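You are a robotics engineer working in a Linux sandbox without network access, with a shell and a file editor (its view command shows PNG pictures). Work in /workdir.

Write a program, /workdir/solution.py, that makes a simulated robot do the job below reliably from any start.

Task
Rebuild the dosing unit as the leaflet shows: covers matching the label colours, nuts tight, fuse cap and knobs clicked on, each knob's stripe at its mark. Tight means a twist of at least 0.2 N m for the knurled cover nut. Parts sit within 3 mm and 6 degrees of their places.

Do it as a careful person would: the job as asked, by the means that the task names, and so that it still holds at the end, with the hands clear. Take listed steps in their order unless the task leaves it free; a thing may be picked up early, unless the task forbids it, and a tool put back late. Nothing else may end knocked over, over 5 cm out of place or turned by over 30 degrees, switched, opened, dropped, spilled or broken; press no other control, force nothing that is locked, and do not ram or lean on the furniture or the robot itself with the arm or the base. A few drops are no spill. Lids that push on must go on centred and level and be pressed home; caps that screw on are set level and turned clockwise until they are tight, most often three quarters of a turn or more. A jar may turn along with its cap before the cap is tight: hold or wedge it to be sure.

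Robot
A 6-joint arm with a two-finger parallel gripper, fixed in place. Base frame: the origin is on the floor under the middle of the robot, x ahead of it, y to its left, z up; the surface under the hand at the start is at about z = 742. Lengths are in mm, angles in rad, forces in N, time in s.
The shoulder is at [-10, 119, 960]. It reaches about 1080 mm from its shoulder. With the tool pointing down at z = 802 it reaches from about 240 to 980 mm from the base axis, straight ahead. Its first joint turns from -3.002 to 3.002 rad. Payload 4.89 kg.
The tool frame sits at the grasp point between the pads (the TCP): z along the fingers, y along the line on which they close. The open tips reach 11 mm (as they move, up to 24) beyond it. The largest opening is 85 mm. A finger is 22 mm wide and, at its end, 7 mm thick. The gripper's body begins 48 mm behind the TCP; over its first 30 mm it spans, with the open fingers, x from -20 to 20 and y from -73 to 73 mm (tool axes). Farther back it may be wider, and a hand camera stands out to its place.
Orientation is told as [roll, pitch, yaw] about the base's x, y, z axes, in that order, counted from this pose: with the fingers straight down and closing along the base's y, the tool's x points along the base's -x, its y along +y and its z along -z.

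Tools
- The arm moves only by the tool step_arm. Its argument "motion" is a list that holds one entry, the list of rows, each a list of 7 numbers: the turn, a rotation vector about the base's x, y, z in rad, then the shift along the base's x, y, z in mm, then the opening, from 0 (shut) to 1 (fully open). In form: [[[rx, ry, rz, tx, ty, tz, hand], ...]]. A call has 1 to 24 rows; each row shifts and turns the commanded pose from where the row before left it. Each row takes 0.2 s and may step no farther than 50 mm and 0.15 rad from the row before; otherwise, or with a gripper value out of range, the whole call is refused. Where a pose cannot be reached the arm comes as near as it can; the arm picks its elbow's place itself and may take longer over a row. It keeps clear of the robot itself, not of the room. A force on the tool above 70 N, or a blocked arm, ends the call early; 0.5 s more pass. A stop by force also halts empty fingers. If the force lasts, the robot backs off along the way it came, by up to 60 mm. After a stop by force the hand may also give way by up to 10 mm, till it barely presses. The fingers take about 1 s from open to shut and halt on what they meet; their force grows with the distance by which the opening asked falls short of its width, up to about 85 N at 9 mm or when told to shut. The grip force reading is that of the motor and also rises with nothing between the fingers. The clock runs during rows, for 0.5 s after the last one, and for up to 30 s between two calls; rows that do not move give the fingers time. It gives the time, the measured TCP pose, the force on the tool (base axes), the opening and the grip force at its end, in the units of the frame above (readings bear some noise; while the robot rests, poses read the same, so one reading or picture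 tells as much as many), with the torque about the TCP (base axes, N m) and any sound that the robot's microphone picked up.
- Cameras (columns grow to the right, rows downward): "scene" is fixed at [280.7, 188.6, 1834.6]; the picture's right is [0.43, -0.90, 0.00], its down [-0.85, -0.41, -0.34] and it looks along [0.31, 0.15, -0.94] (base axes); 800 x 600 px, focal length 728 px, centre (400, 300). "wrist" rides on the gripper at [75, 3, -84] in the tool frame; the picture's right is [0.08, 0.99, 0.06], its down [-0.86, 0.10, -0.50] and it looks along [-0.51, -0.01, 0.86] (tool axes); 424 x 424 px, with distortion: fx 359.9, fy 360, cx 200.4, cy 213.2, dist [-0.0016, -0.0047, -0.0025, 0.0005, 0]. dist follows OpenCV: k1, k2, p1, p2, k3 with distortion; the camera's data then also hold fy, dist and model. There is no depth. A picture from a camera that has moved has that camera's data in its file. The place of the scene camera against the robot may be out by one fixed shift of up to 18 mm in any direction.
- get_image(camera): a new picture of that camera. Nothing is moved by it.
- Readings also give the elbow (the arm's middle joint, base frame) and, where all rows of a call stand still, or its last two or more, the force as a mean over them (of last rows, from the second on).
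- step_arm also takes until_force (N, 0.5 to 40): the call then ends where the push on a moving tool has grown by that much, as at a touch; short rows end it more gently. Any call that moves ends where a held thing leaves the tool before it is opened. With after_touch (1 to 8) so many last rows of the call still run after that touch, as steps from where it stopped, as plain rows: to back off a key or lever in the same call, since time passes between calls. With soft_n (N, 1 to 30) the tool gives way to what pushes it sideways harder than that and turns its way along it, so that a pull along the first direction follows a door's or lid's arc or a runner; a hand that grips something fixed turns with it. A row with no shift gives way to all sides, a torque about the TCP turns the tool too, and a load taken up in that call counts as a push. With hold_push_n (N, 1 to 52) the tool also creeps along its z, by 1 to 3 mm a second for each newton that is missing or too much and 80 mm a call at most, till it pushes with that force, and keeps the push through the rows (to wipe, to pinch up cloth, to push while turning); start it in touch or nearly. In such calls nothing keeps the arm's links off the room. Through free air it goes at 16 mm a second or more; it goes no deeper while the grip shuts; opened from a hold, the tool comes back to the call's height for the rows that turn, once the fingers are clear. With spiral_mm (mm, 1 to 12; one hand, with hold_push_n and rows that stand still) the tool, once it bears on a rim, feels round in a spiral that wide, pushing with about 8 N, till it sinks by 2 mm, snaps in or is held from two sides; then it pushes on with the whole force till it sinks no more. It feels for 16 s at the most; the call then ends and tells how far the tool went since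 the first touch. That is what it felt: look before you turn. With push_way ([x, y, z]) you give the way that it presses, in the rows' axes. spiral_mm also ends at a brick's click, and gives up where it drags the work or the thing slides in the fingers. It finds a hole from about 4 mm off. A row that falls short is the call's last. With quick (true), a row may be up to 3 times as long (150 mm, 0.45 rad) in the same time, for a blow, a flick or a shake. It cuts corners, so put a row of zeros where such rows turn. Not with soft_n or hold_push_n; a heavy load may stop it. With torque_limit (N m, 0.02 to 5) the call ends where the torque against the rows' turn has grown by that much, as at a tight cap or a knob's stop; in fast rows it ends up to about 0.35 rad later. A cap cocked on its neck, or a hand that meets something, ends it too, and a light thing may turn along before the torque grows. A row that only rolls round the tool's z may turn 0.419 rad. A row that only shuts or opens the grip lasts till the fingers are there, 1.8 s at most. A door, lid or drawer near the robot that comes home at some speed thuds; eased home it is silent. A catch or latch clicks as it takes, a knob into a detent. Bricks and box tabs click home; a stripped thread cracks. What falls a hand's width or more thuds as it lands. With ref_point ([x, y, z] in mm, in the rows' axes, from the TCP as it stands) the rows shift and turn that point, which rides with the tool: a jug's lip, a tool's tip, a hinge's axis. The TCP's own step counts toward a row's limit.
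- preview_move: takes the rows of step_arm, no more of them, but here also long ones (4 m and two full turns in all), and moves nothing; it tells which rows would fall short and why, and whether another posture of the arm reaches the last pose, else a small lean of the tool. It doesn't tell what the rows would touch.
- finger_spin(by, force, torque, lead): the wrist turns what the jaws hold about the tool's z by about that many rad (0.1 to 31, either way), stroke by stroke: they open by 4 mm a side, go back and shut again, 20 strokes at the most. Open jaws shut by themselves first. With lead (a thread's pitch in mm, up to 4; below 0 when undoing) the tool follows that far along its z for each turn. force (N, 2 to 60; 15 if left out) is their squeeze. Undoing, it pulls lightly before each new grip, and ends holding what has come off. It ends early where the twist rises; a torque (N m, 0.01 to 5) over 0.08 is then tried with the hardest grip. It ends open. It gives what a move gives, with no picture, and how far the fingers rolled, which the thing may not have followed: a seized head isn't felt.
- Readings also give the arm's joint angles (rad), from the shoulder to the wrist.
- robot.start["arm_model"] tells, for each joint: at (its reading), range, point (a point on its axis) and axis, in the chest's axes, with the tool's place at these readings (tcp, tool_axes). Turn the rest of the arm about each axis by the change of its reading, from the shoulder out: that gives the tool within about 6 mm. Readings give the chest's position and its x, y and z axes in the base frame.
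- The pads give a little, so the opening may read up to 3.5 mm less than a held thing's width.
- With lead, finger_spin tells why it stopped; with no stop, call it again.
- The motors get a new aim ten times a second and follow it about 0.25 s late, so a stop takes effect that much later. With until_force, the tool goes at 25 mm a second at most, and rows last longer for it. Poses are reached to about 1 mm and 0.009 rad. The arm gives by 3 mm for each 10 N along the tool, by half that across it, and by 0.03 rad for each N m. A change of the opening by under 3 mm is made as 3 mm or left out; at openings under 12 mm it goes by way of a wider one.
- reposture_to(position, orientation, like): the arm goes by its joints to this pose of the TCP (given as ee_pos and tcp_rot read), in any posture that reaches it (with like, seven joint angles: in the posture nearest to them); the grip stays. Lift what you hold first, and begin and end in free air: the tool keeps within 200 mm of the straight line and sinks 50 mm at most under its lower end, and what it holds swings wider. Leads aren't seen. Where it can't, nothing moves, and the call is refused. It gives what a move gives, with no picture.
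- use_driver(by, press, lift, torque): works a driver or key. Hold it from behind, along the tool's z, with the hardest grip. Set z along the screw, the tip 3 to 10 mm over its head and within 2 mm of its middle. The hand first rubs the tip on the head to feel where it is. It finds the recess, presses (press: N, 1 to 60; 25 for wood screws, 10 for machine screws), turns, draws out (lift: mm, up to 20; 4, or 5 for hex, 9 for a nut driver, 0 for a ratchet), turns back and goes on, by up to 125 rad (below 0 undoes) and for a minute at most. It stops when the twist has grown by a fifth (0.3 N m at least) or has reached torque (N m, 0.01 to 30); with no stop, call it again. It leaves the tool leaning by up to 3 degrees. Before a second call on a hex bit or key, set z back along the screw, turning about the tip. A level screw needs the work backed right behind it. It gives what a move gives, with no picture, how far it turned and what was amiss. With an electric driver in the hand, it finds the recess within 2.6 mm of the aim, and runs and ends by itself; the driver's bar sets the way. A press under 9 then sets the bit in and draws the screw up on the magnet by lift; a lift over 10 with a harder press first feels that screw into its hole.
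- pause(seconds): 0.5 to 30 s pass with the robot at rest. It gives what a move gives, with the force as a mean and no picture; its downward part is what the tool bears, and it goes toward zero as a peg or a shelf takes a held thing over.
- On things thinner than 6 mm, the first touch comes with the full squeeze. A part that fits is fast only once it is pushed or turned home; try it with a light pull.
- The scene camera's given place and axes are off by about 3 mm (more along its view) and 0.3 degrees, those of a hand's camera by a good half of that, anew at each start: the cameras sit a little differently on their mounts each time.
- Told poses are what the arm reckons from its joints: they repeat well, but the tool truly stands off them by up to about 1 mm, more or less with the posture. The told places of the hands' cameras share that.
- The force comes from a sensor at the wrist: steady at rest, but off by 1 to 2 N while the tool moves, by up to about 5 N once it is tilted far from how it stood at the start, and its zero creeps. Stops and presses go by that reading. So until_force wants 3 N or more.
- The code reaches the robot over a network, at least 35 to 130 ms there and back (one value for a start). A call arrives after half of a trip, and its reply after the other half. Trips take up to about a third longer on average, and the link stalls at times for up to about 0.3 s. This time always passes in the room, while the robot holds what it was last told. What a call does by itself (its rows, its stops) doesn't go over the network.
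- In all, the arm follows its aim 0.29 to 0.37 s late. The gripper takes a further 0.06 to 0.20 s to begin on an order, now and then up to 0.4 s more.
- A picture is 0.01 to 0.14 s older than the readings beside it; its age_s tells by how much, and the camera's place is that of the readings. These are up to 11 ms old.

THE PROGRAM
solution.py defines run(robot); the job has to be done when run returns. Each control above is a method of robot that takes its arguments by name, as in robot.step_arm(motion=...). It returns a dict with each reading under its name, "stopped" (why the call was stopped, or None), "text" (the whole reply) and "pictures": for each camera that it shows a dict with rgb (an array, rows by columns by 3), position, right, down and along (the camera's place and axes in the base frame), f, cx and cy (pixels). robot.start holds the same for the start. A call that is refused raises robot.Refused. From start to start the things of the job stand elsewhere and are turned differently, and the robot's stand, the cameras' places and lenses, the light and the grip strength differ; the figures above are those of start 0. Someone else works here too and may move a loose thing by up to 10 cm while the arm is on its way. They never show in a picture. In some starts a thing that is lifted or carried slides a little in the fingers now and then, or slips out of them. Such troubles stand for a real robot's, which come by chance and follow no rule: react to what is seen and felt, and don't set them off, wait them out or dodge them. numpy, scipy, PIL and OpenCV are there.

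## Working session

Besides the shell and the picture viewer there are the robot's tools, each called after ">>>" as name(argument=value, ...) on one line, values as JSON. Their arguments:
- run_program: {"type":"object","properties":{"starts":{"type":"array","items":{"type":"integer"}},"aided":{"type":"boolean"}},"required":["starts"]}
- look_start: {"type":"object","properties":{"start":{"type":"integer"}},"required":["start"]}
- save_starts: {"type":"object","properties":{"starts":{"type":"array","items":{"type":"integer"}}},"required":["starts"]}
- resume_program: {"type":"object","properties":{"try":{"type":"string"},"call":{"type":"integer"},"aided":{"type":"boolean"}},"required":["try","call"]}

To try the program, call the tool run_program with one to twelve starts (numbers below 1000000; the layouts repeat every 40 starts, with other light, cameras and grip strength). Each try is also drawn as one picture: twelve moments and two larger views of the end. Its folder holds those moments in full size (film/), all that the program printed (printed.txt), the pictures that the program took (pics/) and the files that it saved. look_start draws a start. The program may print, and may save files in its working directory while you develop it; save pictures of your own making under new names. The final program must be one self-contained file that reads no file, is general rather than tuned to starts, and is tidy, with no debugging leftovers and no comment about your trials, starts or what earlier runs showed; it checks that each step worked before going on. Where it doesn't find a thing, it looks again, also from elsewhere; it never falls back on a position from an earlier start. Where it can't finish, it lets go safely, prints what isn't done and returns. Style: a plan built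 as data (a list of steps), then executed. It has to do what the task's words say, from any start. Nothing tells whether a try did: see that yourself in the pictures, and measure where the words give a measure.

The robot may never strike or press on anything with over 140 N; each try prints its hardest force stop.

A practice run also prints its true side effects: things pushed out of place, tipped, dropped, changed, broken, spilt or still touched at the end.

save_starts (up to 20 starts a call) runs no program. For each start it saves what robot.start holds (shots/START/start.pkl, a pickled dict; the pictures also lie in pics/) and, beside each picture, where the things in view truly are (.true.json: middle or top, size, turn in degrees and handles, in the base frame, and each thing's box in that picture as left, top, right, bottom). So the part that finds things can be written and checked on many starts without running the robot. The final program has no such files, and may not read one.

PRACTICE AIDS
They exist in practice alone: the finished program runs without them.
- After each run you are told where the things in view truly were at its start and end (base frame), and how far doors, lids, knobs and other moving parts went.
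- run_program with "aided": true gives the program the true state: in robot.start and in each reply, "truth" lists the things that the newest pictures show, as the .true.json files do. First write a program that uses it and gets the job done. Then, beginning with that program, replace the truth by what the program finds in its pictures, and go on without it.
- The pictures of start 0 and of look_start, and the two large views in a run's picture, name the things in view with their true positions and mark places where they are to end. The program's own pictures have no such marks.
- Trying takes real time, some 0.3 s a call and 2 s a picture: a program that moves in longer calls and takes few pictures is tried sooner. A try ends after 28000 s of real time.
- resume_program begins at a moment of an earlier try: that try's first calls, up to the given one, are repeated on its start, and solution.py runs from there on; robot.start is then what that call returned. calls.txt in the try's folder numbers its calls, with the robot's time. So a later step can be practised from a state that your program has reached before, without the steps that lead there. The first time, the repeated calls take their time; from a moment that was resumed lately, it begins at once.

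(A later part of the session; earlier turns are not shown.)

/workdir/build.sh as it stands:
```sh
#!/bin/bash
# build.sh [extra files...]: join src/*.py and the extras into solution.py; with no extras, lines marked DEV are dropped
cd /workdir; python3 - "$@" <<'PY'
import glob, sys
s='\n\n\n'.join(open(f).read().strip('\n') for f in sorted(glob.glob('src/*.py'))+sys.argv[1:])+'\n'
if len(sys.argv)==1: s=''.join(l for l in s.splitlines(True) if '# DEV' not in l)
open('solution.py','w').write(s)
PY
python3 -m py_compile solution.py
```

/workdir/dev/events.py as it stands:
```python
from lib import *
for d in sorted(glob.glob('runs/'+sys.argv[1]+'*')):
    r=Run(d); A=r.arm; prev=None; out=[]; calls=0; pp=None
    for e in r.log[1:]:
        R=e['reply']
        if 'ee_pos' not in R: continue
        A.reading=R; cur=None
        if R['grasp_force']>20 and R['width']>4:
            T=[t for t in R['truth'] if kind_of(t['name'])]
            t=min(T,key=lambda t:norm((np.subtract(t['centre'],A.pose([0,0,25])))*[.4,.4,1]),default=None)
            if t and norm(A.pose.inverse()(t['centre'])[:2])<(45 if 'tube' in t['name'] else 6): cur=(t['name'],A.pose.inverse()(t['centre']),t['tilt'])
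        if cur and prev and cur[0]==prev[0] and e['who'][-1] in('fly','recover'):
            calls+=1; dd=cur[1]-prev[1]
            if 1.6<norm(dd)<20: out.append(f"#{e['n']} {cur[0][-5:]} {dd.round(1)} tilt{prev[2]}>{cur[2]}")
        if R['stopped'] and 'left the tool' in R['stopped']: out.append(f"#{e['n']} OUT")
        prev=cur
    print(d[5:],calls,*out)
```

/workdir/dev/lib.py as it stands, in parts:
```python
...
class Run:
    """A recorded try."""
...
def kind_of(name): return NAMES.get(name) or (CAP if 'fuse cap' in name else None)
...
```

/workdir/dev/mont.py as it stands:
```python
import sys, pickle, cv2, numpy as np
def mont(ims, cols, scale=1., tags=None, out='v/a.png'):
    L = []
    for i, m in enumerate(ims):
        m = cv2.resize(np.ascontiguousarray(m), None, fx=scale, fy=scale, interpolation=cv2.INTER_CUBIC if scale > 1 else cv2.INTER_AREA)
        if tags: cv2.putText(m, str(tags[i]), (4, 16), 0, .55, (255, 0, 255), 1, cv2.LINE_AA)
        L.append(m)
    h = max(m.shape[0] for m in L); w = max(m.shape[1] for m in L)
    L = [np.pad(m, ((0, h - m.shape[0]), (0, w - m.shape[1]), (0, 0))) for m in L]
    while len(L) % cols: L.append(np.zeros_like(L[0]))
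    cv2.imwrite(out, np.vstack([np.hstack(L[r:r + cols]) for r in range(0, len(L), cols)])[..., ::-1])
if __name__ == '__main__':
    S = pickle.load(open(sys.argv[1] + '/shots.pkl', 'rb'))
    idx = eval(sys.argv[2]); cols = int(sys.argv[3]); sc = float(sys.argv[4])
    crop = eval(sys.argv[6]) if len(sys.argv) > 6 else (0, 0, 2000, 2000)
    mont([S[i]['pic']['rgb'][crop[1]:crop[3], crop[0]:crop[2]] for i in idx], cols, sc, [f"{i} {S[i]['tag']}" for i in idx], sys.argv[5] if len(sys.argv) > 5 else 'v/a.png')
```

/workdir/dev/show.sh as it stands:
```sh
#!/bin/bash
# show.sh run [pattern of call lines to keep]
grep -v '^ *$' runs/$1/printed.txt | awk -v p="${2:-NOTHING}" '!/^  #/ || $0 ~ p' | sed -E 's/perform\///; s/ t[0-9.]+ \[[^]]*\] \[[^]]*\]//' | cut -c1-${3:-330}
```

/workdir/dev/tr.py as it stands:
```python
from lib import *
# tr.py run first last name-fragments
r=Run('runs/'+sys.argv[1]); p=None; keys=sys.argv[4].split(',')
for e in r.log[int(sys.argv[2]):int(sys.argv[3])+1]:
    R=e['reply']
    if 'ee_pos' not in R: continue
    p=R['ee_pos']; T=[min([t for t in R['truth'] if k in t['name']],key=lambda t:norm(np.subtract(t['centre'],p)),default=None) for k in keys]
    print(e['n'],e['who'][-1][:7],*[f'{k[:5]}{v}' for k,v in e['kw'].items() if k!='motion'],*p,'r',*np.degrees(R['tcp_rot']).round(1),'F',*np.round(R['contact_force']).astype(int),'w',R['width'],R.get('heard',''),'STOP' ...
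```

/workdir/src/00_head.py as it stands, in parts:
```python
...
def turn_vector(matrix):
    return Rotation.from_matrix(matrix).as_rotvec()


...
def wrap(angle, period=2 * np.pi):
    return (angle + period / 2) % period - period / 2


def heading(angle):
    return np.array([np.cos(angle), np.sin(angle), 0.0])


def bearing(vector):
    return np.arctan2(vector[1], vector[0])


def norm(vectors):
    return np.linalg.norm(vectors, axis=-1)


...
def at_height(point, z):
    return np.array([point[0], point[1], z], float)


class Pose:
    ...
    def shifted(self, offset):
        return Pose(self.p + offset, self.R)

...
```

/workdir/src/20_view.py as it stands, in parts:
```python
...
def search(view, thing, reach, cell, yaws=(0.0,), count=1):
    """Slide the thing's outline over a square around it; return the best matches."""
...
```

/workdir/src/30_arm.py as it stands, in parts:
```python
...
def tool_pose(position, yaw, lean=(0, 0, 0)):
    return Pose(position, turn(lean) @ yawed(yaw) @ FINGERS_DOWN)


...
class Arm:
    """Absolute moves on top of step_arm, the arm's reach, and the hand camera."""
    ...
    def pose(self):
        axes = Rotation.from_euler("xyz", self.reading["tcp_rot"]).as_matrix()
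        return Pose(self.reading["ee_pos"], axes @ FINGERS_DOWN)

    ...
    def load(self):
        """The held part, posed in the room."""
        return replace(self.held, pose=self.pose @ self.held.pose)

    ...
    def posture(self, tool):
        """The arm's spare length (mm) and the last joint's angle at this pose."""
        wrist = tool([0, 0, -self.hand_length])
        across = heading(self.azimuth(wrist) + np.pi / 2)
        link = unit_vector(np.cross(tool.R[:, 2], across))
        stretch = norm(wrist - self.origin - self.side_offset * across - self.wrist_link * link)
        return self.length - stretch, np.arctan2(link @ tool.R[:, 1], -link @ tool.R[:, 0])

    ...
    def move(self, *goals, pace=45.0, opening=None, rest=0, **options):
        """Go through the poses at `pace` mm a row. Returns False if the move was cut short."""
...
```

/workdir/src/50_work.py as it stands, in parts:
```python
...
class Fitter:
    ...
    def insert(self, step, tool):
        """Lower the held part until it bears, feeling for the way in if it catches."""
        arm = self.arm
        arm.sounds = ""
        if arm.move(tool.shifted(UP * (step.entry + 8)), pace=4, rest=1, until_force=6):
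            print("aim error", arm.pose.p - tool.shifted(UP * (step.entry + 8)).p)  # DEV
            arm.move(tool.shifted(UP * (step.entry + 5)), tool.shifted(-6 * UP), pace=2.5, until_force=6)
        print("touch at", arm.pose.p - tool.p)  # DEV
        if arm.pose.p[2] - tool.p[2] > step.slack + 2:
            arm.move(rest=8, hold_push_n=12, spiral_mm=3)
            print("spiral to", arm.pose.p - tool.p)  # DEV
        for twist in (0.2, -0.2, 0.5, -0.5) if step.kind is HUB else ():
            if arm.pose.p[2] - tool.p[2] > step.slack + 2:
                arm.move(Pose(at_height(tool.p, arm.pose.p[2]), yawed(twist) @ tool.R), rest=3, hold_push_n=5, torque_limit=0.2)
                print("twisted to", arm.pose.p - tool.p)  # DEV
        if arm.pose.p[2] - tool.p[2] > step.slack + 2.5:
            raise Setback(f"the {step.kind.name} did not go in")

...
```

```bash
cd /workdir && for r in 1000 1001 1003 1004 1005 1037; do echo "== $r"; dev/show.sh 009_start$r | grep -E '^(=====|touch|spiral|twisted|SETBACK|spun|LOST|FAILED|SLID)' | sed -E 's/ +/ /g; s/===== ([a-z ]+) \[.*/\n\1:/; s/touch at/T/; s/spiral to/S/; s/twisted to/W/' | tr '\n' ' ' | sed -E 's/  ([a-z ]+:)/\n\1/g' | cut -c1-200; echo; done
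```

```text
== 1000
 tube: T [-0.25 0.34 0.43]
tube: T [ 0.25 -0.41 -0.01]
tube: T [ 0.36 0.46 -0.42]
hub: T [-0.14 -0.15 -0.16]
hub: T [-0.03 -0.27 0.02]
hub: T [-0.25 0.11 -0.61]
red cover: T [-0. -0.05 -0.46]
blue cover: T [ 0.24 -0.15 -0.33]
yellow cover: T [-0.32 0.19 12.78] S [-0.22 -0.41 -0.32]
nut: T [-0.38 -0.43 6.19] spun [0.12 0.06 8.74] spun [-0.1 0.33 6.74] spun [-0.13 -0.08 6.14]
nut: T [-0.13 0.4 8.68] spun [ 0.02 0.05 11.04] spun [ 0.25 -0.01 9.05] spun [0.16 0.37 8.35]
nut: T [-0.19 -0.03 6.13] spun [-0.96 0.61 7.64] spun [-0.45 0.38 7.14] spun [-0.09 0.45 6.24]
nut: T [-0.33 -0.42 6.3 ] spun [0.32 0.2 8.44] spun [-0.05 0.43 6.94] spun [-0.07 0.26 5.54]
nut: T [-0.02 -0.13 7.62] spun [-0.27 0.06 9.34] spun [-0.19 -0.12 7.64] spun [ 0.18 -0.17 6.64]
nut: SETBACK the fingers missed the nut T [0.03 0.03 5.76] spun [-0.25 -0.02 6.04] spun [ 0.7 -0.13 4.64] spun [0.68 0.33 4.44]
fuse: T [-0.11 -0.36 20.93] S [-0.01 -0.26 -0.27]
fuse cap: T [-0.19 0.09 1.27] SETBACK the fuse cap did not click on SLID T [-0.69 0.36 -6.15] SETBACK the fuse cap did not click on T [-0.06 0.22 -5.63] SETBACK the fuse cap did not click on T [ 0.07 

== 1001
 tube: T [-0.22 0.62 8.96] S [ 0.68 -1.28 0.46]
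tube: T [0.48 0.28 8.52] S [-1.02 -1.32 0.22]
tube: T [-0.25 -0.06 0.15]
hub: T [-0.4 0.05 9.11] S [-0.4 0.15 0.51]
hub: SETBACK the fingers missed the hub T [ 0.21 -0.07 -0.05]
hub: T [-0.47 -0.41 0.05]
red cover: T [-0.42 -0. -0.08]
blue cover: T [-0.63 -0.29 12.6 ] S [-3.13 -3.59 0. ]
yellow cover: T [-0.54 -0.49 1.12]
nut: T [-0.43 -0.35 5.88] spun [0.31 0.93 7.4 ] spun [-0.14 0.73 6.1 ] spun [0.09 0.75 6. ]
nut: T [-0.56 -0.3 5.56] spun [0.24 1.01 7.3 ] spun [0.32 0.48 4.4 ] spun [0.19 0.37 3.8 ]
nut: T [-0.22 0.13 5.46] spun [0.5 0.23 8.6 ] spun [ 0.69 -0.2 7.81] spun [ 0.75 -0.12 7.51]
nut: T [-0. -0. 5.61] spun [0.38 0.89 7.1 ] spun [0.02 0.18 5.6 ] spun [0.22 0.15 5.6 ]
nut: T [ 0.47 -0.3 8.99] spun [ 0.23 0.58 11.11] spun [ 0.2 0.19 13.41] SETBACK the nut did not come tight T [ 0.26 0.04 14.55] S [ 0.56 -3.36 14.35] SETBACK the nut did not go in T [ 0.46 -0.15 14.45

== 1003
 tube: T [-0.14 -0.05 8.52] S [ 1.06 -1.05 -0.38]
tube: T [0.58 0.01 0.14]
tube: T [0.22 0.01 0.22]
hub: T [ 0.19 0.79 -0.32]
hub: T [-0.33 -0.04 -0.22]
hub: SETBACK the hub is no longer where it was SETBACK the hub is no longer where it was T [0.01 0.15 0.4 ]
red cover: SETBACK the arm was stopped: out of reach SETBACK the arm was stopped: out of reach SETBACK the arm was stopped: out of reach SETBACK the arm was stopped: out of reach FAILED it failed four

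== 1004
 tube: SETBACK the fingers missed the tube SETBACK the fingers met something beside the tube T [ 0.22 0.77 17.01] S [ 1.72 -0.33 0.11]
tube: T [ 0.4 -0.05 0.08]
tube: T [ 0.17 -0.72 9.65] S [0.47 0.48 0.25]
hub: T [ 0.12 -0.01 -0.25]
hub: T [ 0.43 -0.05 0.27]
hub: T [-0.42 -0.61 4.12] S [-1.42 -1.01 3.12] W [-2.32 0.29 2.92] W [-1.32 0.49 2.82] W [-1.12 0.89 2.82] W [-0.82 0.99 2.82] SETBACK the hub did not go in SLID SETBACK the arm was stopped: stopped i

== 1005
 tube: T [ 0.37 -0.04 9.25] S [-0.83 -0.14 -0.15]
tube: T [-0.51 -0.47 -0.52]
tube: T [ 0.1 -0.14 0.14]
hub: T [ 0.29 0.07 -0.15]
hub: T [-0.54 0.17 0.11]
hub: T [-0.31 0.52 8.05] S [-0.41 0.02 0.25]
red cover: SLID T [ 0.39 -0.08 15. ] S [-1.21 -1.08 0.1 ]
blue cover: SLID T [ 0.17 0.5 15.02] S [-0.63 -1. 0.22]
yellow cover: T [-0.24 0.29 0.05]
nut: T [-0.07 0.49 5.54] spun [-0.16 0.47 7.75] spun [-0.1 0.23 6.15] spun [0.25 0.03 6.55]
nut: T [-0.18 0.07 5.51] spun [-0.57 0.19 5.95] spun [-0.59 -0.04 3.15]
nut: T [0.29 0.33 9.06] S [-0.11 0.33 5.56] spun [-0.07 0.18 7.35] spun [-0.17 -0.06 7.15]
nut: T [0.35 0.36 9.11] S [-0.25 -0.34 5.51] spun [-0.24 -0.11 5.76] spun [-1.43 -0.84 2.95] spun [-0.73 0.65 3.05]
nut: T [-0.02 0.33 5.7 ] spun [0.15 0.15 6.15] spun [-0.39 0.02 3.55]
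nut: T [-0.1 0.23 5.59] spun [-0.41 0.08 6.85] spun [0.13 0.29 3.65]
fuse: T [ 0.69 0.77 22.29] S [ 0.89 3.07 17.29] SETBACK the fuse did not go in T [ 0.9 0.17 22.3 ] S [ 2.9 1.47 16.6 ] SETBACK the fuse did not go in T [ 0.98 0.03 22.66] S [-0.22 2.83 16.56] SETBACK 

== 1037
 tube: SLID T [ 0.61 -0.67 15.51] S [-0.59 0.53 0.21]
tube: T [0.76 0.25 0.31]
tube: T [0.31 0.53 0.22]
hub: T [-0.23 -0.09 0.39]
hub: T [ 0.68 0.08 10.98] S [-0.22 -1.42 9.68] W [ 0.08 -0.72 10.28] W [ 0.28 -0.62 7.38] W [ 0.18 -0.52 5.88] W [ 0.28 -0.52 4.78] SETBACK the hub did not go in T [ 0. -0.16 9.83] S [ 0.4 -2.26 10.23
```

```bash
cd /workdir && python3 dev/events.py 009; dev/show.sh 009_start1004 'left the tool|thud' 200 | tail -22 | cut -c1-200
```

```text
009_start1000 21 #355  fuse [ 0.5  0.6 14.3] tilt0>0
009_start1001 24 #40  tube [-1.6 -2.   0.3] tilt0>0 #62  tube [ 1.4 -0.1 -0.9] tilt0>0 #96  tube [ 1.7 -1.4 -0.4] tilt0>1 #168 r hub [ 2.1  0.2 -0.7] tilt0>0 #219 cover [ 0.3 -2.3 -0.6] tilt0>0 #250 cover [ 1.9 -1.3  0.6] tilt0>0 #282 r nut [1.4 1.3 0.2] tilt0>0
009_start1002 2
009_start1003 6
009_start1004 27 #145 r hub [ 0.1 -0.5  2.5] tilt0>0 #162 r hub [ 0.5 -0.1  2.3] tilt0>1 #166 OUT
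009_start1005 26 #187 cover [ 0.8  0.4 -2.2] tilt0>0
009_start1015 3 #61  tube [ 1.3 -0.   4.5] tilt0>1 #74  tube [-0.1  0.   1.9] tilt0>0
009_start1037 15 #40  tube [-0.5 -0.5  7. ] tilt0>1
unit 0.49 [-0.26  0.36  0.  ] 0.13
unit (0.7078197160170522, array([455.93, 398.09, 812.03]), 1.052782489548319)
held 0.65 [0.3  0.01 0.  ] [0. 0. 0.]
held 0.74 [ 1.13 -0.12 -0.36] [ 0.    1.75 -0.  ]
unit 0.49 [-0.01 -0.13  0.  ] 0.13
unit (0.7007579779201184, array([456.07, 397.8 , 812.03]), 1.052782489548319)
SETBACK the seat could not be made out
held 0.64 [0.46 0.36 0.  ] [0. 0. 0.]
held 0.73 [ 1.33  0.25 -0.39] [-0.    1.86 -0.  ]
unit 0.5 [-0.44  0.35  0.  ] 0.11
unit (0.700805609320458, array([455.76, 397.84, 812.03]), 1.052782489548319)
held 0.66 [ 0.21  0.31 -0.  ] [0. 0. 0.]
held 0.75 [0.67 0.26 0.25] [-0.    1.59 -0.  ]
unit 0.48 [0.2  0.28 0.  ] 0.15
unit (0.7044203229562268, array([455.94, 397.68, 812.03]), 1.052782489548319)
held 0.66 [0.18 0.33 0.  ] [0. 0. 0.]
held 0.75 [0.85 0.24 0.06] [-0.    1.87 -0.  ]
unit 0.49 [-0.11  0.53  0.  ] 0.12
unit (0.6991586761681735, array([455.8 , 397.74, 812.03]), 1.052782489548319)
SETBACK the seat could not be made out
FAILED it failed four times
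real 542 cpu 108
```

```bash
cd /workdir && cd dev && cd .. && python3 dev/tr.py 009_start1004 160 176 hub | cut -c1-170; python3 dev/tr.py 009_start1005 178 190 'red' | cut -c1-170; dev/show.sh 009_start1005 | grep -A12 '= red cover' | cut -c1-150
```

```text
160 fly 559.7 426.2 882.6 r 0.0 -0.3 37.7 F 0 0 0 w 12.4   | 559 426 851 -179 0 |
162 fly 417.2 352.9 1104.9 r 0.0 0.2 45.2 F 1 0 -1 w 12.4   | 416 352 1071 -169 1 |
164 fly 559.2 429.2 882.3 r -0.3 0.1 38.5 F 0 0 0 w 12.4   | 558 429 848 -176 1 |
166 fly 416.5 352.8 1105.0 r -0.1 -0.1 44.7 F 1 0 0 w 0.0 thud, thud STOP | 457 430 826 177 0 |
167 grip 416.8 352.8 1105.2 r -0.1 -0.1 44.7 F 0 0 0 w 0.0   | 457 430 826 177 0 |
168 recover 416.7 352.8 1145.2 r -0.1 -0.1 44.7 F 0 0 -1 w 0.0   | 457 430 826 177 0 |
169 fly 414.2 348.3 900.9 r -0.1 -0.1 44.7 F -1 -1 0 w 85.1   | 457 430 826 177 0 |
171 fly 389.0 318.7 1009.1 r -0.1 -0.1 44.7 F 0 0 0 w 85.1   | 356 432 826 -1 0 |
173 fly 495.4 -169.5 975.5 r 0.4 0.1 -21.0 F 0 1 0 w 85.1   | 522 105 767 -39 0 |
175 fly 337.8 124.1 975.6 r -0.4 0.1 24.4 F 0 -1 0 w 85.1   | 522 105 767 -39 0 |
178 check 450.9 304.8 897.8 r -0.4 0.0 52.4 F 0 0 0 w 84.8   | 452 308 821 89 0 |
180 fly 644.0 684.4 885.9 r 0.1 -0.1 49.7 F 0 0 1 w 84.8   | 452 308 821 89 0 |
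182 fly 633.3 681.4 812.2 r 0.1 0.0 40.2 F 0 0 0 w 50.0   | 452 308 821 89 0 |
184 pick 633.5 681.3 795.1 r 0.1 0.0 40.2 F 0 0 0 w 34.0   | 452 308 821 89 0 |
185 pick until8 632.8 680.5 766.6 r 0.1 0.1 39.7 F 0 0 0 w 34.0   | 452 308 821 89 0 |
186 grip 632.7 680.6 766.8 r -0.4 0.0 39.7 F 0 0 1 w 24.5   | 452 308 821 89 0 |
187 fly 452.6 407.7 872.6 r -0.3 -0.1 40.7 F 0 0 0 w 24.5   | 452 308 821 89 0 |
189 insert until6 453.0 407.4 863.4 r -0.3 -0.1 41.2 F 0 0 0 w 24.5   | 452 308 821 89 0 |
190 insert until6 453.5 408.0 853.6 r -0.3 0.0 41.2 F 0 0 1 w 24.5  STOP | 452 308 821 89 0 |
===== red cover [-96.  30.  16.]
locate red cover 0.78 [503.3  807.62 735.2 ] [(0.72, array([502.93, 807.34, 735.2 ]))]
locate red cover 0.72 [502.93 807.34 735.2 ] [(0.72, array([503.26, 807.68, 735.2 ]))]
grasp 34.9 lean -0.3490658503988659 gaps [50.0, 25.0, 50.0]
pregrasp 0.61 [-0.24 -0.03  0.  ] -0.0
set down at [0.31 0.   0.2 ]
locate red cover 1.0 [230.33 639.99 731.41] [(0.83, array([230.33, 639.68, 731.2 ]))]
grasp 35.6 lean 0.0 gaps [50.0, 50.0, 11.6]
pregrasp 0.87 [0.   0.31 0.  ] -0.1
held 0.57 [ 0.27  0.08 -0.  ] [-0.   -0.   -0.15]
held 0.8 [ 0.22  0.08 -0.04] [ 0.   -0.02 -3.97]
SLID
unit 0.75 [-0.15  0.27  0.  ] 0.01
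```

```bash
cd /workdir && ls runs/009_start1004 && cat > dev/t.py <<'E'
from lib import *
r=Run('runs/009_start1004')
for n in (130,135,165,166,167,168,169,170,171,172,173,176,180):
    print(n,r.log[n]['who'],[(t['centre'],t['tilt']) for t in r.log[n]['reply'].get('truth',[]) if 'hub' in t['name']])
print(r.log[166]['reply']['text'][:600])
E
python3 dev/t.py
```

```text
calls.txt
film
film.png
log.pkl
pics
printed.txt
solution.py
130 ['line_up', 'fly'] [([458.0, 429.0, 854.0], 0), ([393.0, 797.0, 767.0], 0), ([357.0, 433.0, 826.0], 0)]
135 ['lay', 'let_go'] [([458.0, 429.0, 826.0], 0), ([393.0, 797.0, 767.0], 0), ([357.0, 433.0, 826.0], 0)]
165 ['perform', 'line_up'] [([457.0, 430.0, 826.0], 0), ([558.0, 429.0, 848.0], 1), ([356.0, 432.0, 826.0], 0)]
166 ['look', 'fly'] [([457.0, 430.0, 826.0], 0), ([465.0, 134.0, 777.0], 90), ([356.0, 432.0, 826.0], 0)]
167 ['recover', 'grip'] [([457.0, 430.0, 826.0], 0), ([522.0, 105.0, 767.0], 0), ([356.0, 432.0, 826.0], 0)]
168 ['perform', 'recover'] [([457.0, 430.0, 826.0], 0), ([522.0, 105.0, 767.0], 0), ([356.0, 432.0, 826.0], 0)]
169 ['look', 'fly'] [([457.0, 430.0, 826.0], 0), ([522.0, 105.0, 767.0], 0), ([356.0, 432.0, 826.0], 0)]
170 ['locate', 'look'] [([457.0, 430.0, 826.0], 0), ([522.0, 105.0, 767.0], 0), ([356.0, 432.0, 826.0], 0)]
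171 ['look', 'fly'] [([457.0, 430.0, 826.0], 0), ([522.0, 105.0, 767.0], 0), ([356.0, 432.0, 826.0], 0)]
172 ['locate', 'look'] [([457.0, 430.0, 826.0], 0), ([522.0, 105.0, 767.0], 0), ([356.0, 432.0, 826.0], 0)]
173 ['look', 'fly'] [([457.0, 430.0, 826.0], 0), ([522.0, 105.0, 767.0], 0), ([356.0, 432.0, 826.0], 0)]
176 ['sweep', 'look'] [([457.0, 430.0, 826.0], 0), ([522.0, 105.0, 767.0], 0), ([356.0, 432.0, 826.0], 0)]
180 ['take', 'pick'] [([457.0, 430.0, 826.0], 0), ([522.0, 105.0, 767.0], 0), ([356.0, 432.0, 826.0], 0)]
time_s: 374.2
ee_pos: [416.5, 352.8, 1105.0]
tcp_rot: [-0.002, -0.002, 0.781]
contact_force: [0.8, -0.2, -0.4]
mean force: [-0.6, -0.53, -0.09]
moment: [0.05, 0.08, -0.01]
width: 0.0
grasp_force: 38.8
joint angles: [0.51, -0.017, 0.0, 1.684, 1.67, 1.573, -0.272]
elbow: [49.9, 3.2, 1385.0]
joints allow a turn about the tool's z of: [3.316, -2.793]
chest position: [-0.1, 0.1, 960.0]
chest axes: [[1.0, 0.0, 0.0], [0.0, 1.0, 0.0], [0.0, 0.0, 1.0]]
heard: thud, thud
stopped in row 9: the held thing left the tool; the commanded pose is now the measured one
```

```bash
cd /workdir && cat > dev/t.py <<'E'
from lib import *
r=Run('runs/009_start1003'); k=0
for e in r.log:
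    if 'out of reach' in e['reply'].get('text',''):
        p=[x for x in r.log[:e['n']] if 'ee_pos' in x['reply']][-1]['reply']
        rows=np.array(e['kw']['motion'][0]); print(e['n'],p['ee_pos'],p['tcp_rot'],len(rows),rows.sum(0)[:6]); print(e['reply']['text'][:900]); k+=1
        if k==1: break
print(r.arm.origin, r.arm.length, r.arm.side_offset, r.arm.wrist_link, r.arm.hand_length)
# nearest and farthest parts over all layouts
import json
near=[];far=[]
for s in range(40):
    T=[]
    for f in glob.glob(f'shots/{s}/pics/*.true.json')+glob.glob(f'shots/{s}/*.true.json'):
        J=json.load(open(f)); T+=J if isinstance(J,list) else J.get('things',[])
    for t in T:
        c=t.get('centre') or t.get('middle')
        if kind_of(t['name']): (near if norm(c[:2])<330 else far if norm(c[:2])>965 else []).append((int(norm(c[:2])),s,t['name'].split()[-1],int(np.degrees(wrap(np.radians(t['yaw'])-bearing(c))))))
print(sorted(set(near))); print(sorted(set(far)))
E
python3 dev/t.py
```

```text
188 [274.0, -303.3, 961.8] [0.0, -0.002, -0.981] 21 [   0.      0.      2.49 -205.33  629.96   -0.02]
time_s: 464.4
ee_pos: [216.6, -126.0, 961.2]
tcp_rot: [-0.003, 0.0, -0.279]
contact_force: [-0.1, 0.0, -0.4]
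moment: [-0.01, -0.02, 0.0]
width: 85.2
grasp_force: 0.0
joint angles: [-1.405, -0.937, 0.0, 2.531, 1.595, 1.573, -1.126]
elbow: [10.0, 338.8, 1212.1]
out of reach, approached as far as the arm can: row 7 (row 7: the arm would meet the robot's body; short by 34.0 mm and 0.122 rad)
joints allow a turn about the tool's z of: [2.269, 0.0]
chest position: [-0.1, 0.2, 960.1]
chest axes: [[1.0, 0.0001, -0.0001], [-0.0001, 1.0, 0.0], [0.0001, 0.0, 1.0]]
[ 59.8   0.2 960.1] 817.0252839721592 133.93552 100.04456000000003 242.05096000000003
[]
[(966, 9, 'cover', -162), (966, 16, 'tube', 32), (970, 28, 'hub', -151), (971, 31, 'tube', -44), (972, 11, 'tube', 151), (972, 27, 'tube', 16), (973, 15, 'hub', -11), (976, 8, 'tube', 137), (977, 13, 'cover', -44), (977, 25, 'tube', -101), (978, 1, 'cover', -173), (978, 32, 'tube', 24), (979, 15, 'tube', 134), (979, 26, 'cover', 52), (979, 32, 'cover', -151), (980, 21, 'cover', 102), (980, 25, 'cover', 64), (980, 35, 'cover', 46), (983, 24, 'cover', -91), (983, 26, 'tube', -128), (983, 36, 'cover', 172), (984, 2, 'cover', -175), (985, 38, 'cover', -5), (988, 1, 'tube', 37), (989, 28, 'cover', -82), (991, 12, 'hub', 88), (993, 4, 'cover', -81), (993, 6, 'tube', -79), (994, 21, 'tube', -50), (995, 28, 'cover', -20), (997, 7, 'cover', 119), (997, 29, 'tube', 74), (1000, 19, 'tube', 142), (1001, 0, 'cover', -167), (1003, 18, 'cover', 105), (1006, 12, 'cover', 89), (1009, 17, 'tube', 108), (1009, 19, 'cover', -93), (1013, 5, 'tube', 149), (1014, 37, 'cover', 119), (1017, 6, 'tube', 100), (1018, 7, 'cover', -64), (1020, 20, 'cover', -52), (1021, 33, 'cover', -161), (1022, 27, 'cover', -79), (1022, 29, 'tube', 9), (1024, 31, 'tube', 62), (1025, 11, 'cover', -175), (1026, 25, 'tube', 164), (1029, 15, 'cover', -61), (1029, 32, 'tube', 79), (1033, 12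, 'cover', 99), (1034, 39, 'cover', -139), (1036, 8, 'tube', 83), (1036, 16, 'tube', -73), (1036, 17, 'cover', -102), (1040, 38, 'tube', -166), (1042, 15, 'cover', 76), (1050, 26, 'cover', -166), (1054, 2, 'tube', 50), (1061, 12, 'tube', 96), (1064, 29, 'cover', 42), (1065, 36, 'tube', -139), (1066, 7, 'tube', 15), (1071, 1, 'cover', 179), (1073, 28, 'tube', -133), (1106, 15, 'tube', -111)]
```

```bash
cd /workdir && python3 - <<'E'
import re,glob,numpy as np
for d in sorted(glob.glob('runs/009*')):
    L=[l for l in open(d+'/printed.txt') if l.startswith(('=====','held'))]; out={}
    for i,l in enumerate(L):
        if l[0]=='=' and i+1<len(L) and L[i+1][0]=='h':
            v=[float(x) for x in re.findall(r'-?\d+\.\d*',L[i+1])]; out.setdefault(l.split('[')[0].split()[-1],[]).append(f"{v[1]:.1f},{v[2]:.1f}({v[0]:.1f})")
    print(d[-4:],*[k+': '+' '.join(v) for k,v in out.items()])
E
```

```text
1000 tube: 0.6,-0.1(0.7) 0.7,0.4(0.7) -0.1,0.1(0.7) hub: -0.1,0.2(0.6) 0.3,0.0(0.8) 0.0,-0.3(0.8) cover: 0.4,0.2(0.8) -0.0,0.1(0.8) 0.5,0.3(0.8) nut: 0.4,-0.5(0.7) -0.2,-0.3(0.7) -0.4,-0.2(0.7) -0.4,0.1(0.7) 0.3,-0.4(0.8) -0.1,-0.0(0.6) fuse: -0.2,-0.6(0.7) cap: 0.4,-0.3(0.8)
1001 tube: 0.6,-0.2(0.7) 0.4,0.1(0.6) 0.7,-0.0(0.7) hub: -0.6,-0.0(0.7) 0.1,0.3(0.8) -0.1,0.2(0.8) cover: 0.4,0.2(0.8) -0.1,-0.0(0.8) 0.1,0.4(0.8) nut: 0.3,0.2(0.8) 0.0,0.4(0.8) -0.4,-0.1(0.8) 0.1,0.3(0.8) -0.2,0.3(0.8)
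1002 tube: -0.5,-0.1(0.7) 0.3,0.2(0.6)
1003 tube: 0.3,-0.1(0.6) 0.9,-0.5(0.6) 0.8,0.1(0.7) hub: 0.4,-0.5(0.8) -0.5,0.3(0.7) -0.6,-0.0(0.7)
1004 tube: 0.5,-0.2(0.6) 0.2,-0.4(0.5) 0.9,-0.1(0.6) hub: 0.1,0.1(0.7) -0.1,-0.3(0.7) 1.4,-0.3(0.5)
1005 tube: 0.3,-0.1(0.7) 0.2,-0.2(0.6) -0.1,0.4(0.6) hub: 0.1,0.1(0.7) 0.2,-0.0(0.7) 0.1,0.1(0.7) cover: 0.3,0.1(0.6) -0.7,-0.4(0.5) 0.1,0.2(0.8) nut: -0.2,0.1(0.7) -0.6,0.4(0.8) -0.2,0.2(0.8) -0.2,-0.0(0.8) -0.7,0.3(0.7) -0.1,0.3(0.8) fuse: -1.0,-0.2(0.7)
1015 tube: -0.0,-0.9(0.6) 1.4,-0.1(0.5)
1037 tube: 0.8,-0.3(0.4) 0.3,0.2(0.7) -0.3,-0.0(0.7) hub: -0.2,-0.3(0.8) 0.2,-0.1(0.6)
```

```bash
cd /workdir && cat > dev/e5.py <<'E'
def run(robot):
    import re
    arm = Arm(robot); first = True
    for b in (30, 60, 90, 0, -30, -60):
        a = np.radians(b)
        if b == 0: arm.move(tool_pose(at_height(arm.origin + 450 * heading(0.7), 1040), 0.7))
        arm.move(tool_pose(at_height(arm.origin + 400 * heading(a), 1040), a))
        for z in (775, 880, 960):
            out = []
            for rel in (0, 0.8, -0.8, 1.57, -1.57, 2.3, -2.6):
                goal = tool_pose(at_height(arm.origin + 330 * heading(a), z), a + rel)
                rows = [np.r_[turn_vector(goal.R @ arm.pose.R.T), goal.p - arm.pose.p, 1].tolist()] + [np.r_[0, 0, 0, -10 * heading(a), 1].tolist()] * 19
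                r = robot.preview_move(motion=[rows])
                if first: print({k: str(v)[:700] for k, v in r.items() if k != 'truth'}); first = False
                m = re.search(r'row (\d+)[^;]*', r['text'])
                out.append(f"{340 - 10 * int(m.group(1))}{'b' if 'body' in m.group(0) else 'o'}" if m else '-')
            print(b, z, *out)
E
./build.sh dev/e5.py
```

```text
(no output)
```

>>> run_program(starts=[1003], aided=true)

```text
start 1003: the program ran to its end; ended at 20 s after 133 calls; force stops 0; side effects: none; picture: runs/011_start1003/film.png
truly, at the start (base frame, mm): white dosing unit middle [465.0, 355.0, 779.0], turned -11.0 degrees; cream squeeze tube middle [430.0, 791.0, 746.0], turned -60.0 degrees; orange roller hub middle [484.0, 636.0, 749.0], turned -171.0 degrees; red pump cover middle [535.0, 798.0, 746.0], turned -17.0 degrees; cream squeeze tube middle [461.0, 708.0, 746.0], turned 97.0 degrees; orange roller hub middle [337.0, 784.0, 749.0], turned 40.0 degrees; blue pump cover middle [596.0, 699.0, 746.0], turned 106.0 degrees; cream squeeze tube middle [722.0, 139.0, 746.0], turned 74.0 degrees; orange roller hub middle [736.0, 24.0, 749.0], turned 104.0 degrees; yellow pump cover middle [598.0, 142.0, 746.0], turned 40.0 degrees; ceramic fuse middle [461.0, -58.0, 755.0], turned -26.0 degrees; knurled cover nut middle [358.0, 731.0, 742.0], turned 63.0 degrees; knurled cover nut middle [362.0, 671.0, 742.0], turned -60.0 degrees; black speed knob middle [625.0, 77.0, 744.0], turned -110.0 degrees; knurled cover nut middle [371.0, 613.0, 742.0], turned -117.0 degrees; knurled cover nut middle [466.0, 88.0, 742.0], turned -56.0 degrees
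truly, at the end (base frame, mm): white dosing unit middle [465.0, 355.0, 779.0], turned -11.0 degrees; cream squeeze tube middle [430.0, 791.0, 746.0], turned -60.0 degrees; orange roller hub middle [484.0, 636.0, 749.0], turned -171.0 degrees; red pump cover middle [535.0, 798.0, 746.0], turned -17.0 degrees; cream squeeze tube middle [461.0, 708.0, 746.0], turned 97.0 degrees; orange roller hub middle [337.0, 784.0, 749.0], turned 40.0 degrees; blue pump cover middle [596.0, 699.0, 746.0], turned 106.0 degrees; cream squeeze tube middle [722.0, 139.0, 746.0], turned 74.0 degrees; orange roller hub middle [736.0, 24.0, 749.0], turned 104.0 degrees; yellow pump cover middle [598.0, 142.0, 746.0], turned 40.0 degrees; ceramic fuse middle [461.0, -58.0, 755.0], turned -26.0 degrees; knurled cover nut middle [358.0, 731.0, 742.0], turned 63.0 degrees; knurled cover nut middle [362.0, 671.0, 742.0], turned -60.0 degrees; black speed knob middle [625.0, 77.0, 744.0], turned -110.0 degrees; knurled cover nut middle [371.0, 613.0, 742.0], turned -117.0 degrees; knurled cover nut middle [466.0, 88.0, 742.0], turned -56.0 degrees
{'stopped': 'None', 'text': "would fall short: row 8, 9, 10, 11, 12, 13, 14, 15, 16, 17, 18, 19, 20 (row 8: the arm would meet the robot's body; short by 11.0 mm and 0.0 rad; no clear posture reaches the last pose from here)", 'would fall short': "row 8, 9, 10, 11, 12, 13, 14, 15, 16, 17, 18, 19, 20 (row 8: the arm would meet the robot's body; short by 11.0 mm and 0.0 rad; no clear posture reaches the last pose from here)", 'pictures': '{}'}
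30 775 260b 260b 260b 260b 260b 270b 260b
30 880 190b 200b 220b 190b 190b 190b 200b
30 960 180b 200b 160b 180b 180b 180o 200b
60 775 260b 260b 260b 260b 260b 260b 260b
60 880 190b 200b 220b 180b 190b 190b 200b
60 960 330b 330b 330b 330b 330b 330b 330b
90 775 330b 330b 330b 330b 330b 330b 330b
90 880 330b 330b 330b 330b 330b 330b 330b
90 960 330b 330b 330b 330b 330b 330b 330b
0 775 260b 260b 260b 270b 260b 270b 260b
0 880 190b 200b 220b 190b 190b 190b 200b
0 960 180b 200b 160b 180b 180b 180o 200b
-30 775 260b 260b 260b 260b 260b 260b 260b
-30 880 190b 200b 220b 190b 190b 190b 200b
-30 960 180b 200b 160b 180b 180b 180o 200b
-60 775 260b 260b 270b 270b 270b 270b 260b
-60 880 190b 200b 220b 180b 190b 190b 200b
-60 960 180b 200b 160b 180b 180b 180o 200b
```

View /workdir/runs/011_start1003/film.png

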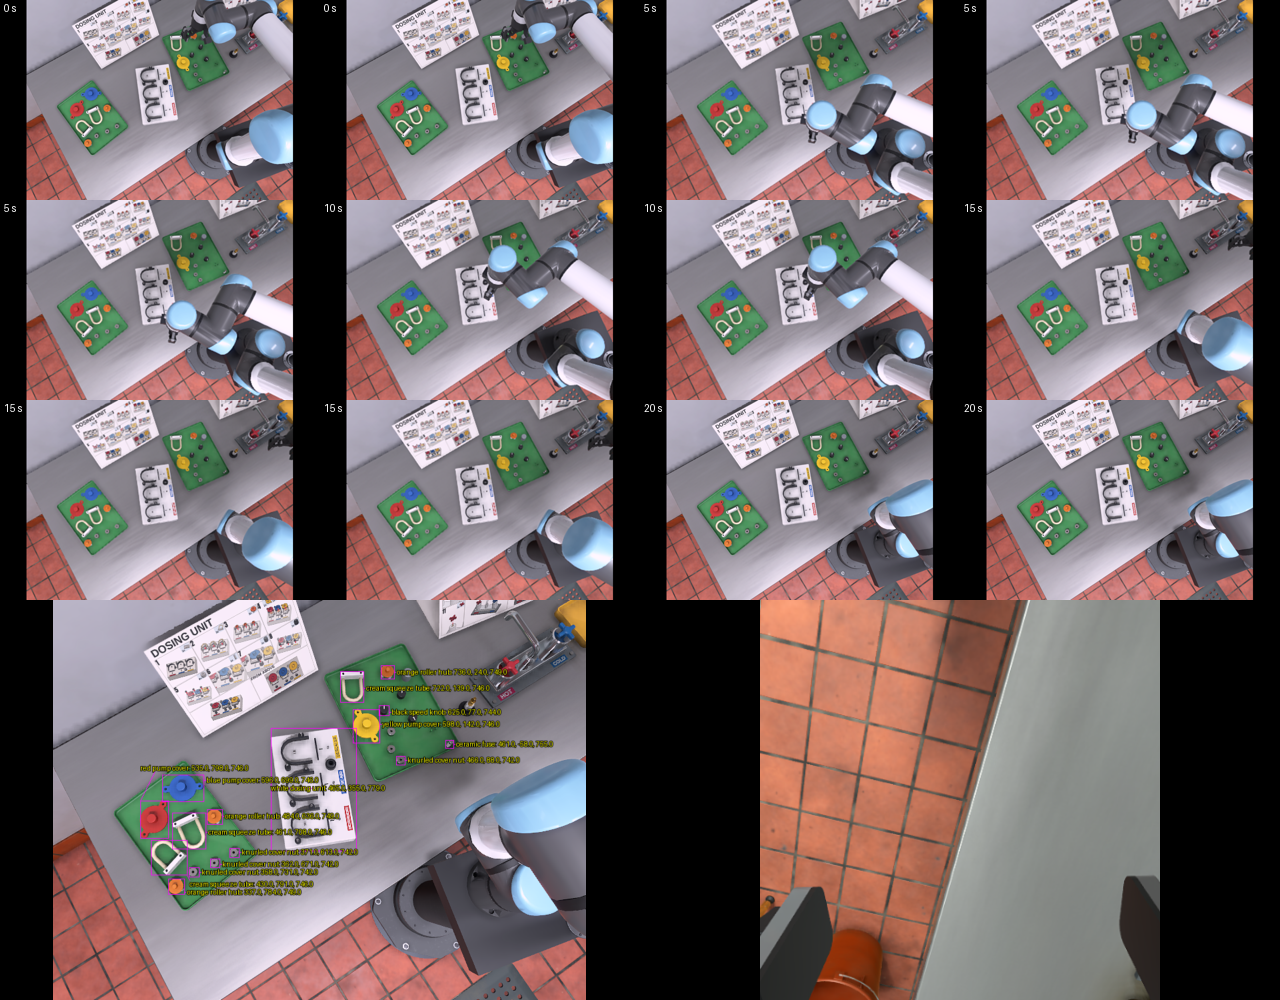

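```bash
cd /workdir && sed -n '36,39p;44,47p;67,69p' runs/011_start1003/calls.txt | cut -c1-400; cat > dev/t.py <<'E'
from lib import *
import json
near=[]
for s in range(40):
    T=[]
    for f in glob.glob(f'shots/{s}/pics/*.true.json'):
        J=json.load(open(f)); T+=J if isinstance(J,list) else J.get('things',[])
    for t in T:
        c=np.array(t.get('centre'))-[60,0,0]
        if kind_of(t['name']) and norm(c[:2])<400: near.append((int(norm(c[:2])),s,t['name'].split()[-1],int(np.degrees(bearing(c)))))
print(sorted(set(near)))
E
python3 dev/t.py
```

```text
36 5.4 s preview_move
37 5.4 s preview_move
38 5.5 s preview_move
39 5.5 s preview_move
44 5.8 s preview_move
45 7.2 s step_arm
46 7.2 s preview_move
47 7.3 s preview_move
67 10.3 s step_arm
68 12.4 s step_arm
69 12.5 s preview_move
[(332, 28, 'fuse', -4), (359, 10, 'nut', -17)]
```

```bash
cd /workdir && cat > dev/e5.py <<'E'
def run(robot):
    import re
    arm = Arm(robot)
    def probe(a, z, rel, lean, show=False):
        goal = tool_pose(at_height(arm.origin + 330 * heading(a), z), a + rel, lean * heading(a + np.pi / 2))
        rows = [np.r_[turn_vector(goal.R @ arm.pose.R.T), goal.p - arm.pose.p, 0.4].tolist()] + [np.r_[0, 0, 0, -10 * heading(a), 0.4].tolist()] * 21
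        r = robot.preview_move(motion=[rows])
        if show: print(arm.pose.p, arm.reading['joint angles'], r['text'][:300])
        m = re.search(r'row (\d+)[^;]*', r['text'])
        if not m: return '-'
        k = 340 - 10 * int(m.group(1))
        return f"{k}{'b' if 'body' in m.group(0) else 'o'}/{arm.posture(goal.shifted((k - 330) * heading(a)))[0]:.0f}"
    for b in (30, 60, 75, 90):
        a = np.radians(b)
        arm.move(tool_pose(at_height(arm.origin + 400 * heading(a), 1040), a))
        probe(a, 960, 0, 0, True)
    arm.move(tool_pose(at_height(arm.origin + 450 * heading(0.7), 1040), 0.7))
    a = -0.5
    arm.move(tool_pose(at_height(arm.origin + 400 * heading(a), 1040), a))
    for z in (750, 765, 780, 800, 820, 850, 900, 1000, 1100):
        print(z, *[probe(a, z, 0, lean) for lean in (-0.35, 0, 0.2, 0.35, 0.55, 0.7)], '|', *[probe(a, z, 2.7, lean) for lean in (0, 0.35)])
E
./build.sh dev/e5.py
```

```text
(no output)
```

>>> run_program(starts=[1003], aided=true)

```text
start 1003: the program ran to its end; ended at 13 s after 82 calls; force stops 0; side effects: none; picture: runs/012_start1003/film.png
truly, at the start (base frame, mm): white dosing unit middle [465.0, 355.0, 779.0], turned -11.0 degrees; cream squeeze tube middle [430.0, 791.0, 746.0], turned -60.0 degrees; orange roller hub middle [484.0, 636.0, 749.0], turned -171.0 degrees; red pump cover middle [535.0, 798.0, 746.0], turned -17.0 degrees; cream squeeze tube middle [461.0, 708.0, 746.0], turned 97.0 degrees; orange roller hub middle [337.0, 784.0, 749.0], turned 40.0 degrees; blue pump cover middle [596.0, 699.0, 746.0], turned 106.0 degrees; cream squeeze tube middle [722.0, 139.0, 746.0], turned 74.0 degrees; orange roller hub middle [736.0, 24.0, 749.0], turned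 104.0 degrees; yellow pump cover middle [598.0, 142.0, 746.0], turned 40.0 degrees; ceramic fuse middle [461.0, -58.0, 755.0], turned -26.0 degrees; knurled cover nut middle [358.0, 731.0, 742.0], turned 63.0 degrees; knurled cover nut middle [362.0, 671.0, 742.0], turned -60.0 degrees; black speed knob middle [625.0, 77.0, 744.0], turned -110.0 degrees; knurled cover nut middle [371.0, 613.0, 742.0], turned -117.0 degrees; knurled cover nut middle [466.0, 88.0, 742.0], turned -56.0 degrees
truly, at the end (base frame, mm): white dosing unit middle [465.0, 355.0, 779.0], turned -11.0 degrees; cream squeeze tube middle [430.0, 791.0, 746.0], turned -60.0 degrees; orange roller hub middle [484.0, 636.0, 749.0], turned -171.0 degrees; red pump cover middle [535.0, 798.0, 746.0], turned -17.0 degrees; cream squeeze tube middle [461.0, 708.0, 746.0], turned 97.0 degrees; orange roller hub middle [337.0, 784.0, 749.0], turned 40.0 degrees; blue pump cover middle [596.0, 699.0, 746.0], turned 106.0 degrees; cream squeeze tube middle [722.0, 139.0, 746.0], turned 74.0 degrees; orange roller hub middle [736.0, 24.0, 749.0], turned 104.0 degrees; yellow pump cover middle [598.0, 142.0, 746.0], turned 40.0 degrees; ceramic fuse middle [461.0, -58.0, 755.0], turned -26.0 degrees; knurled cover nut middle [358.0, 731.0, 742.0], turned 63.0 degrees; knurled cover nut middle [362.0, 671.0, 742.0], turned -60.0 degrees; black speed knob middle [625.0, 77.0, 744.0], turned -110.0 degrees; knurled cover nut middle [371.0, 613.0, 742.0], turned -117.0 degrees; knurled cover nut middle [466.0, 88.0, 742.0], turned -56.0 degrees
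[ 406.4  199.9 1039.8] [0.182, -0.25, 0.0, 2.053, 1.805, 1.569, -0.337] would fall short: row 16, 17, 18, 19, 20, 21, 22 (row 16: the arm would meet the robot's body; short by 8.0 mm and 0.0 rad; no clear posture reaches the last pose from here; it does with the tool turned by [-0.506, 0.14, 0.0] rad about the base axes)
[ 259.4  347.  1040.1] [0.71, -0.248, 0.0, 2.051, 1.805, 1.576, -0.34] would fall short: row 1, 2, 3, 4, 5, 6, 7, 8, 9, 10, 11, 12, 13, 14, 15, 16, 17, 18, 19, 20, 21, 22 (row 1: the arm would meet the robot's body; short by 28.0 mm and 0.0 rad; no clear posture reaches the last pose from here)
[ 163.9  385.9 1040. ] [0.967, -0.248, 0.0, 2.051, 1.801, 1.571, -0.344] would fall short: row 1, 2, 3, 4, 5, 6, 7, 8, 9, 10, 11, 12, 13, 14, 15, 16, 17, 18, 19, 20, 21, 22 (row 1: the arm would meet the robot's body; short by 82.0 mm and 0.0 rad; no clear posture reaches the last pose from here)
[  59.7  400.9 1040. ] [1.229, -0.246, 0.0, 2.049, 1.801, 1.567, -0.346] would fall short: row 1, 2, 3, 4, 5, 6, 7, 8, 9, 10, 11, 12, 13, 14, 15, 16, 17, 18, 19, 20, 21, 22 (row 1: the arm would meet the robot's body; short by 82.0 mm and 0.0 rad; no clear posture reaches the last pose from here)
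750 330b/704 330b/613 330b/558 330b/517 330b/464 330b/426 | 330b/613 330b/517
765 330b/705 330b/610 330b/555 330b/514 330b/461 330b/424 | 330b/610 330b/514
780 330b/704 330b/606 330b/551 330b/510 330b/459 330b/422 | 330b/606 330b/510
800 330b/699 330b/599 330b/544 330b/505 330b/454 330b/418 | 330b/599 330b/505
820 330b/691 330b/591 330b/537 330b/498 330b/448 330b/413 | 330b/591 330b/498
850 330b/675 330b/576 330b/523 330b/485 330b/437 330b/404 | 330b/576 330b/485
900 330b/639 330b/545 330b/495 330b/460 330b/415 330b/385 | 330b/545 330b/460
1000 330b/554 330b/470 330b/426 330b/396 330b/358 330b/333 | 330b/470 330b/396
1100 330b/461 330b/385 330b/346 330b/319 330b/288 330b/267 | 330b/385 330b/319
```

```bash
cd /workdir && cat > dev/e5.py <<'E'
def run(robot):
    import re
    arm = Arm(robot)
    def probe(a, z, rel, lean, r0=500, step=15):
        goal = tool_pose(at_height(arm.origin + r0 * heading(a), z), a + rel, lean * heading(a + np.pi / 2))
        rows = [np.r_[turn_vector(goal.R @ arm.pose.R.T), goal.p - arm.pose.p, 0.4].tolist()] + [np.r_[0, 0, 0, -step * heading(a), 0.4].tolist()] * 23
        r = robot.preview_move(motion=[rows])
        m = re.search(r'row (\d+)[^;]*', r['text'])
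        if not m: return '-'
        k = r0 + step - step * int(m.group(1))
        return f"{k}{'' if 'body' in m.group(0) else 'o'}"
    for b in range(-10, 100, 30):
        a = np.radians(b); arm.move(tool_pose(at_height(arm.origin + 560 * heading(a), 1100), a))
    for b in range(100, -61, -10):
        a = np.radians(b)
        ok = arm.move(tool_pose(at_height(arm.origin + 560 * heading(a), 1100), a))
        print(b, ok, *[probe(a, z, 0, 0) for z in (760, 820, 880, 960, 1040, 1110)], '|', *[probe(a, 760, 0, l) for l in (0.2, 0.35, 0.55)], '|', *[probe(a, z, 0, 0.35) for z in (880, 960, 1040)])
E
./build.sh dev/e5.py
```

```text
(no output)
```

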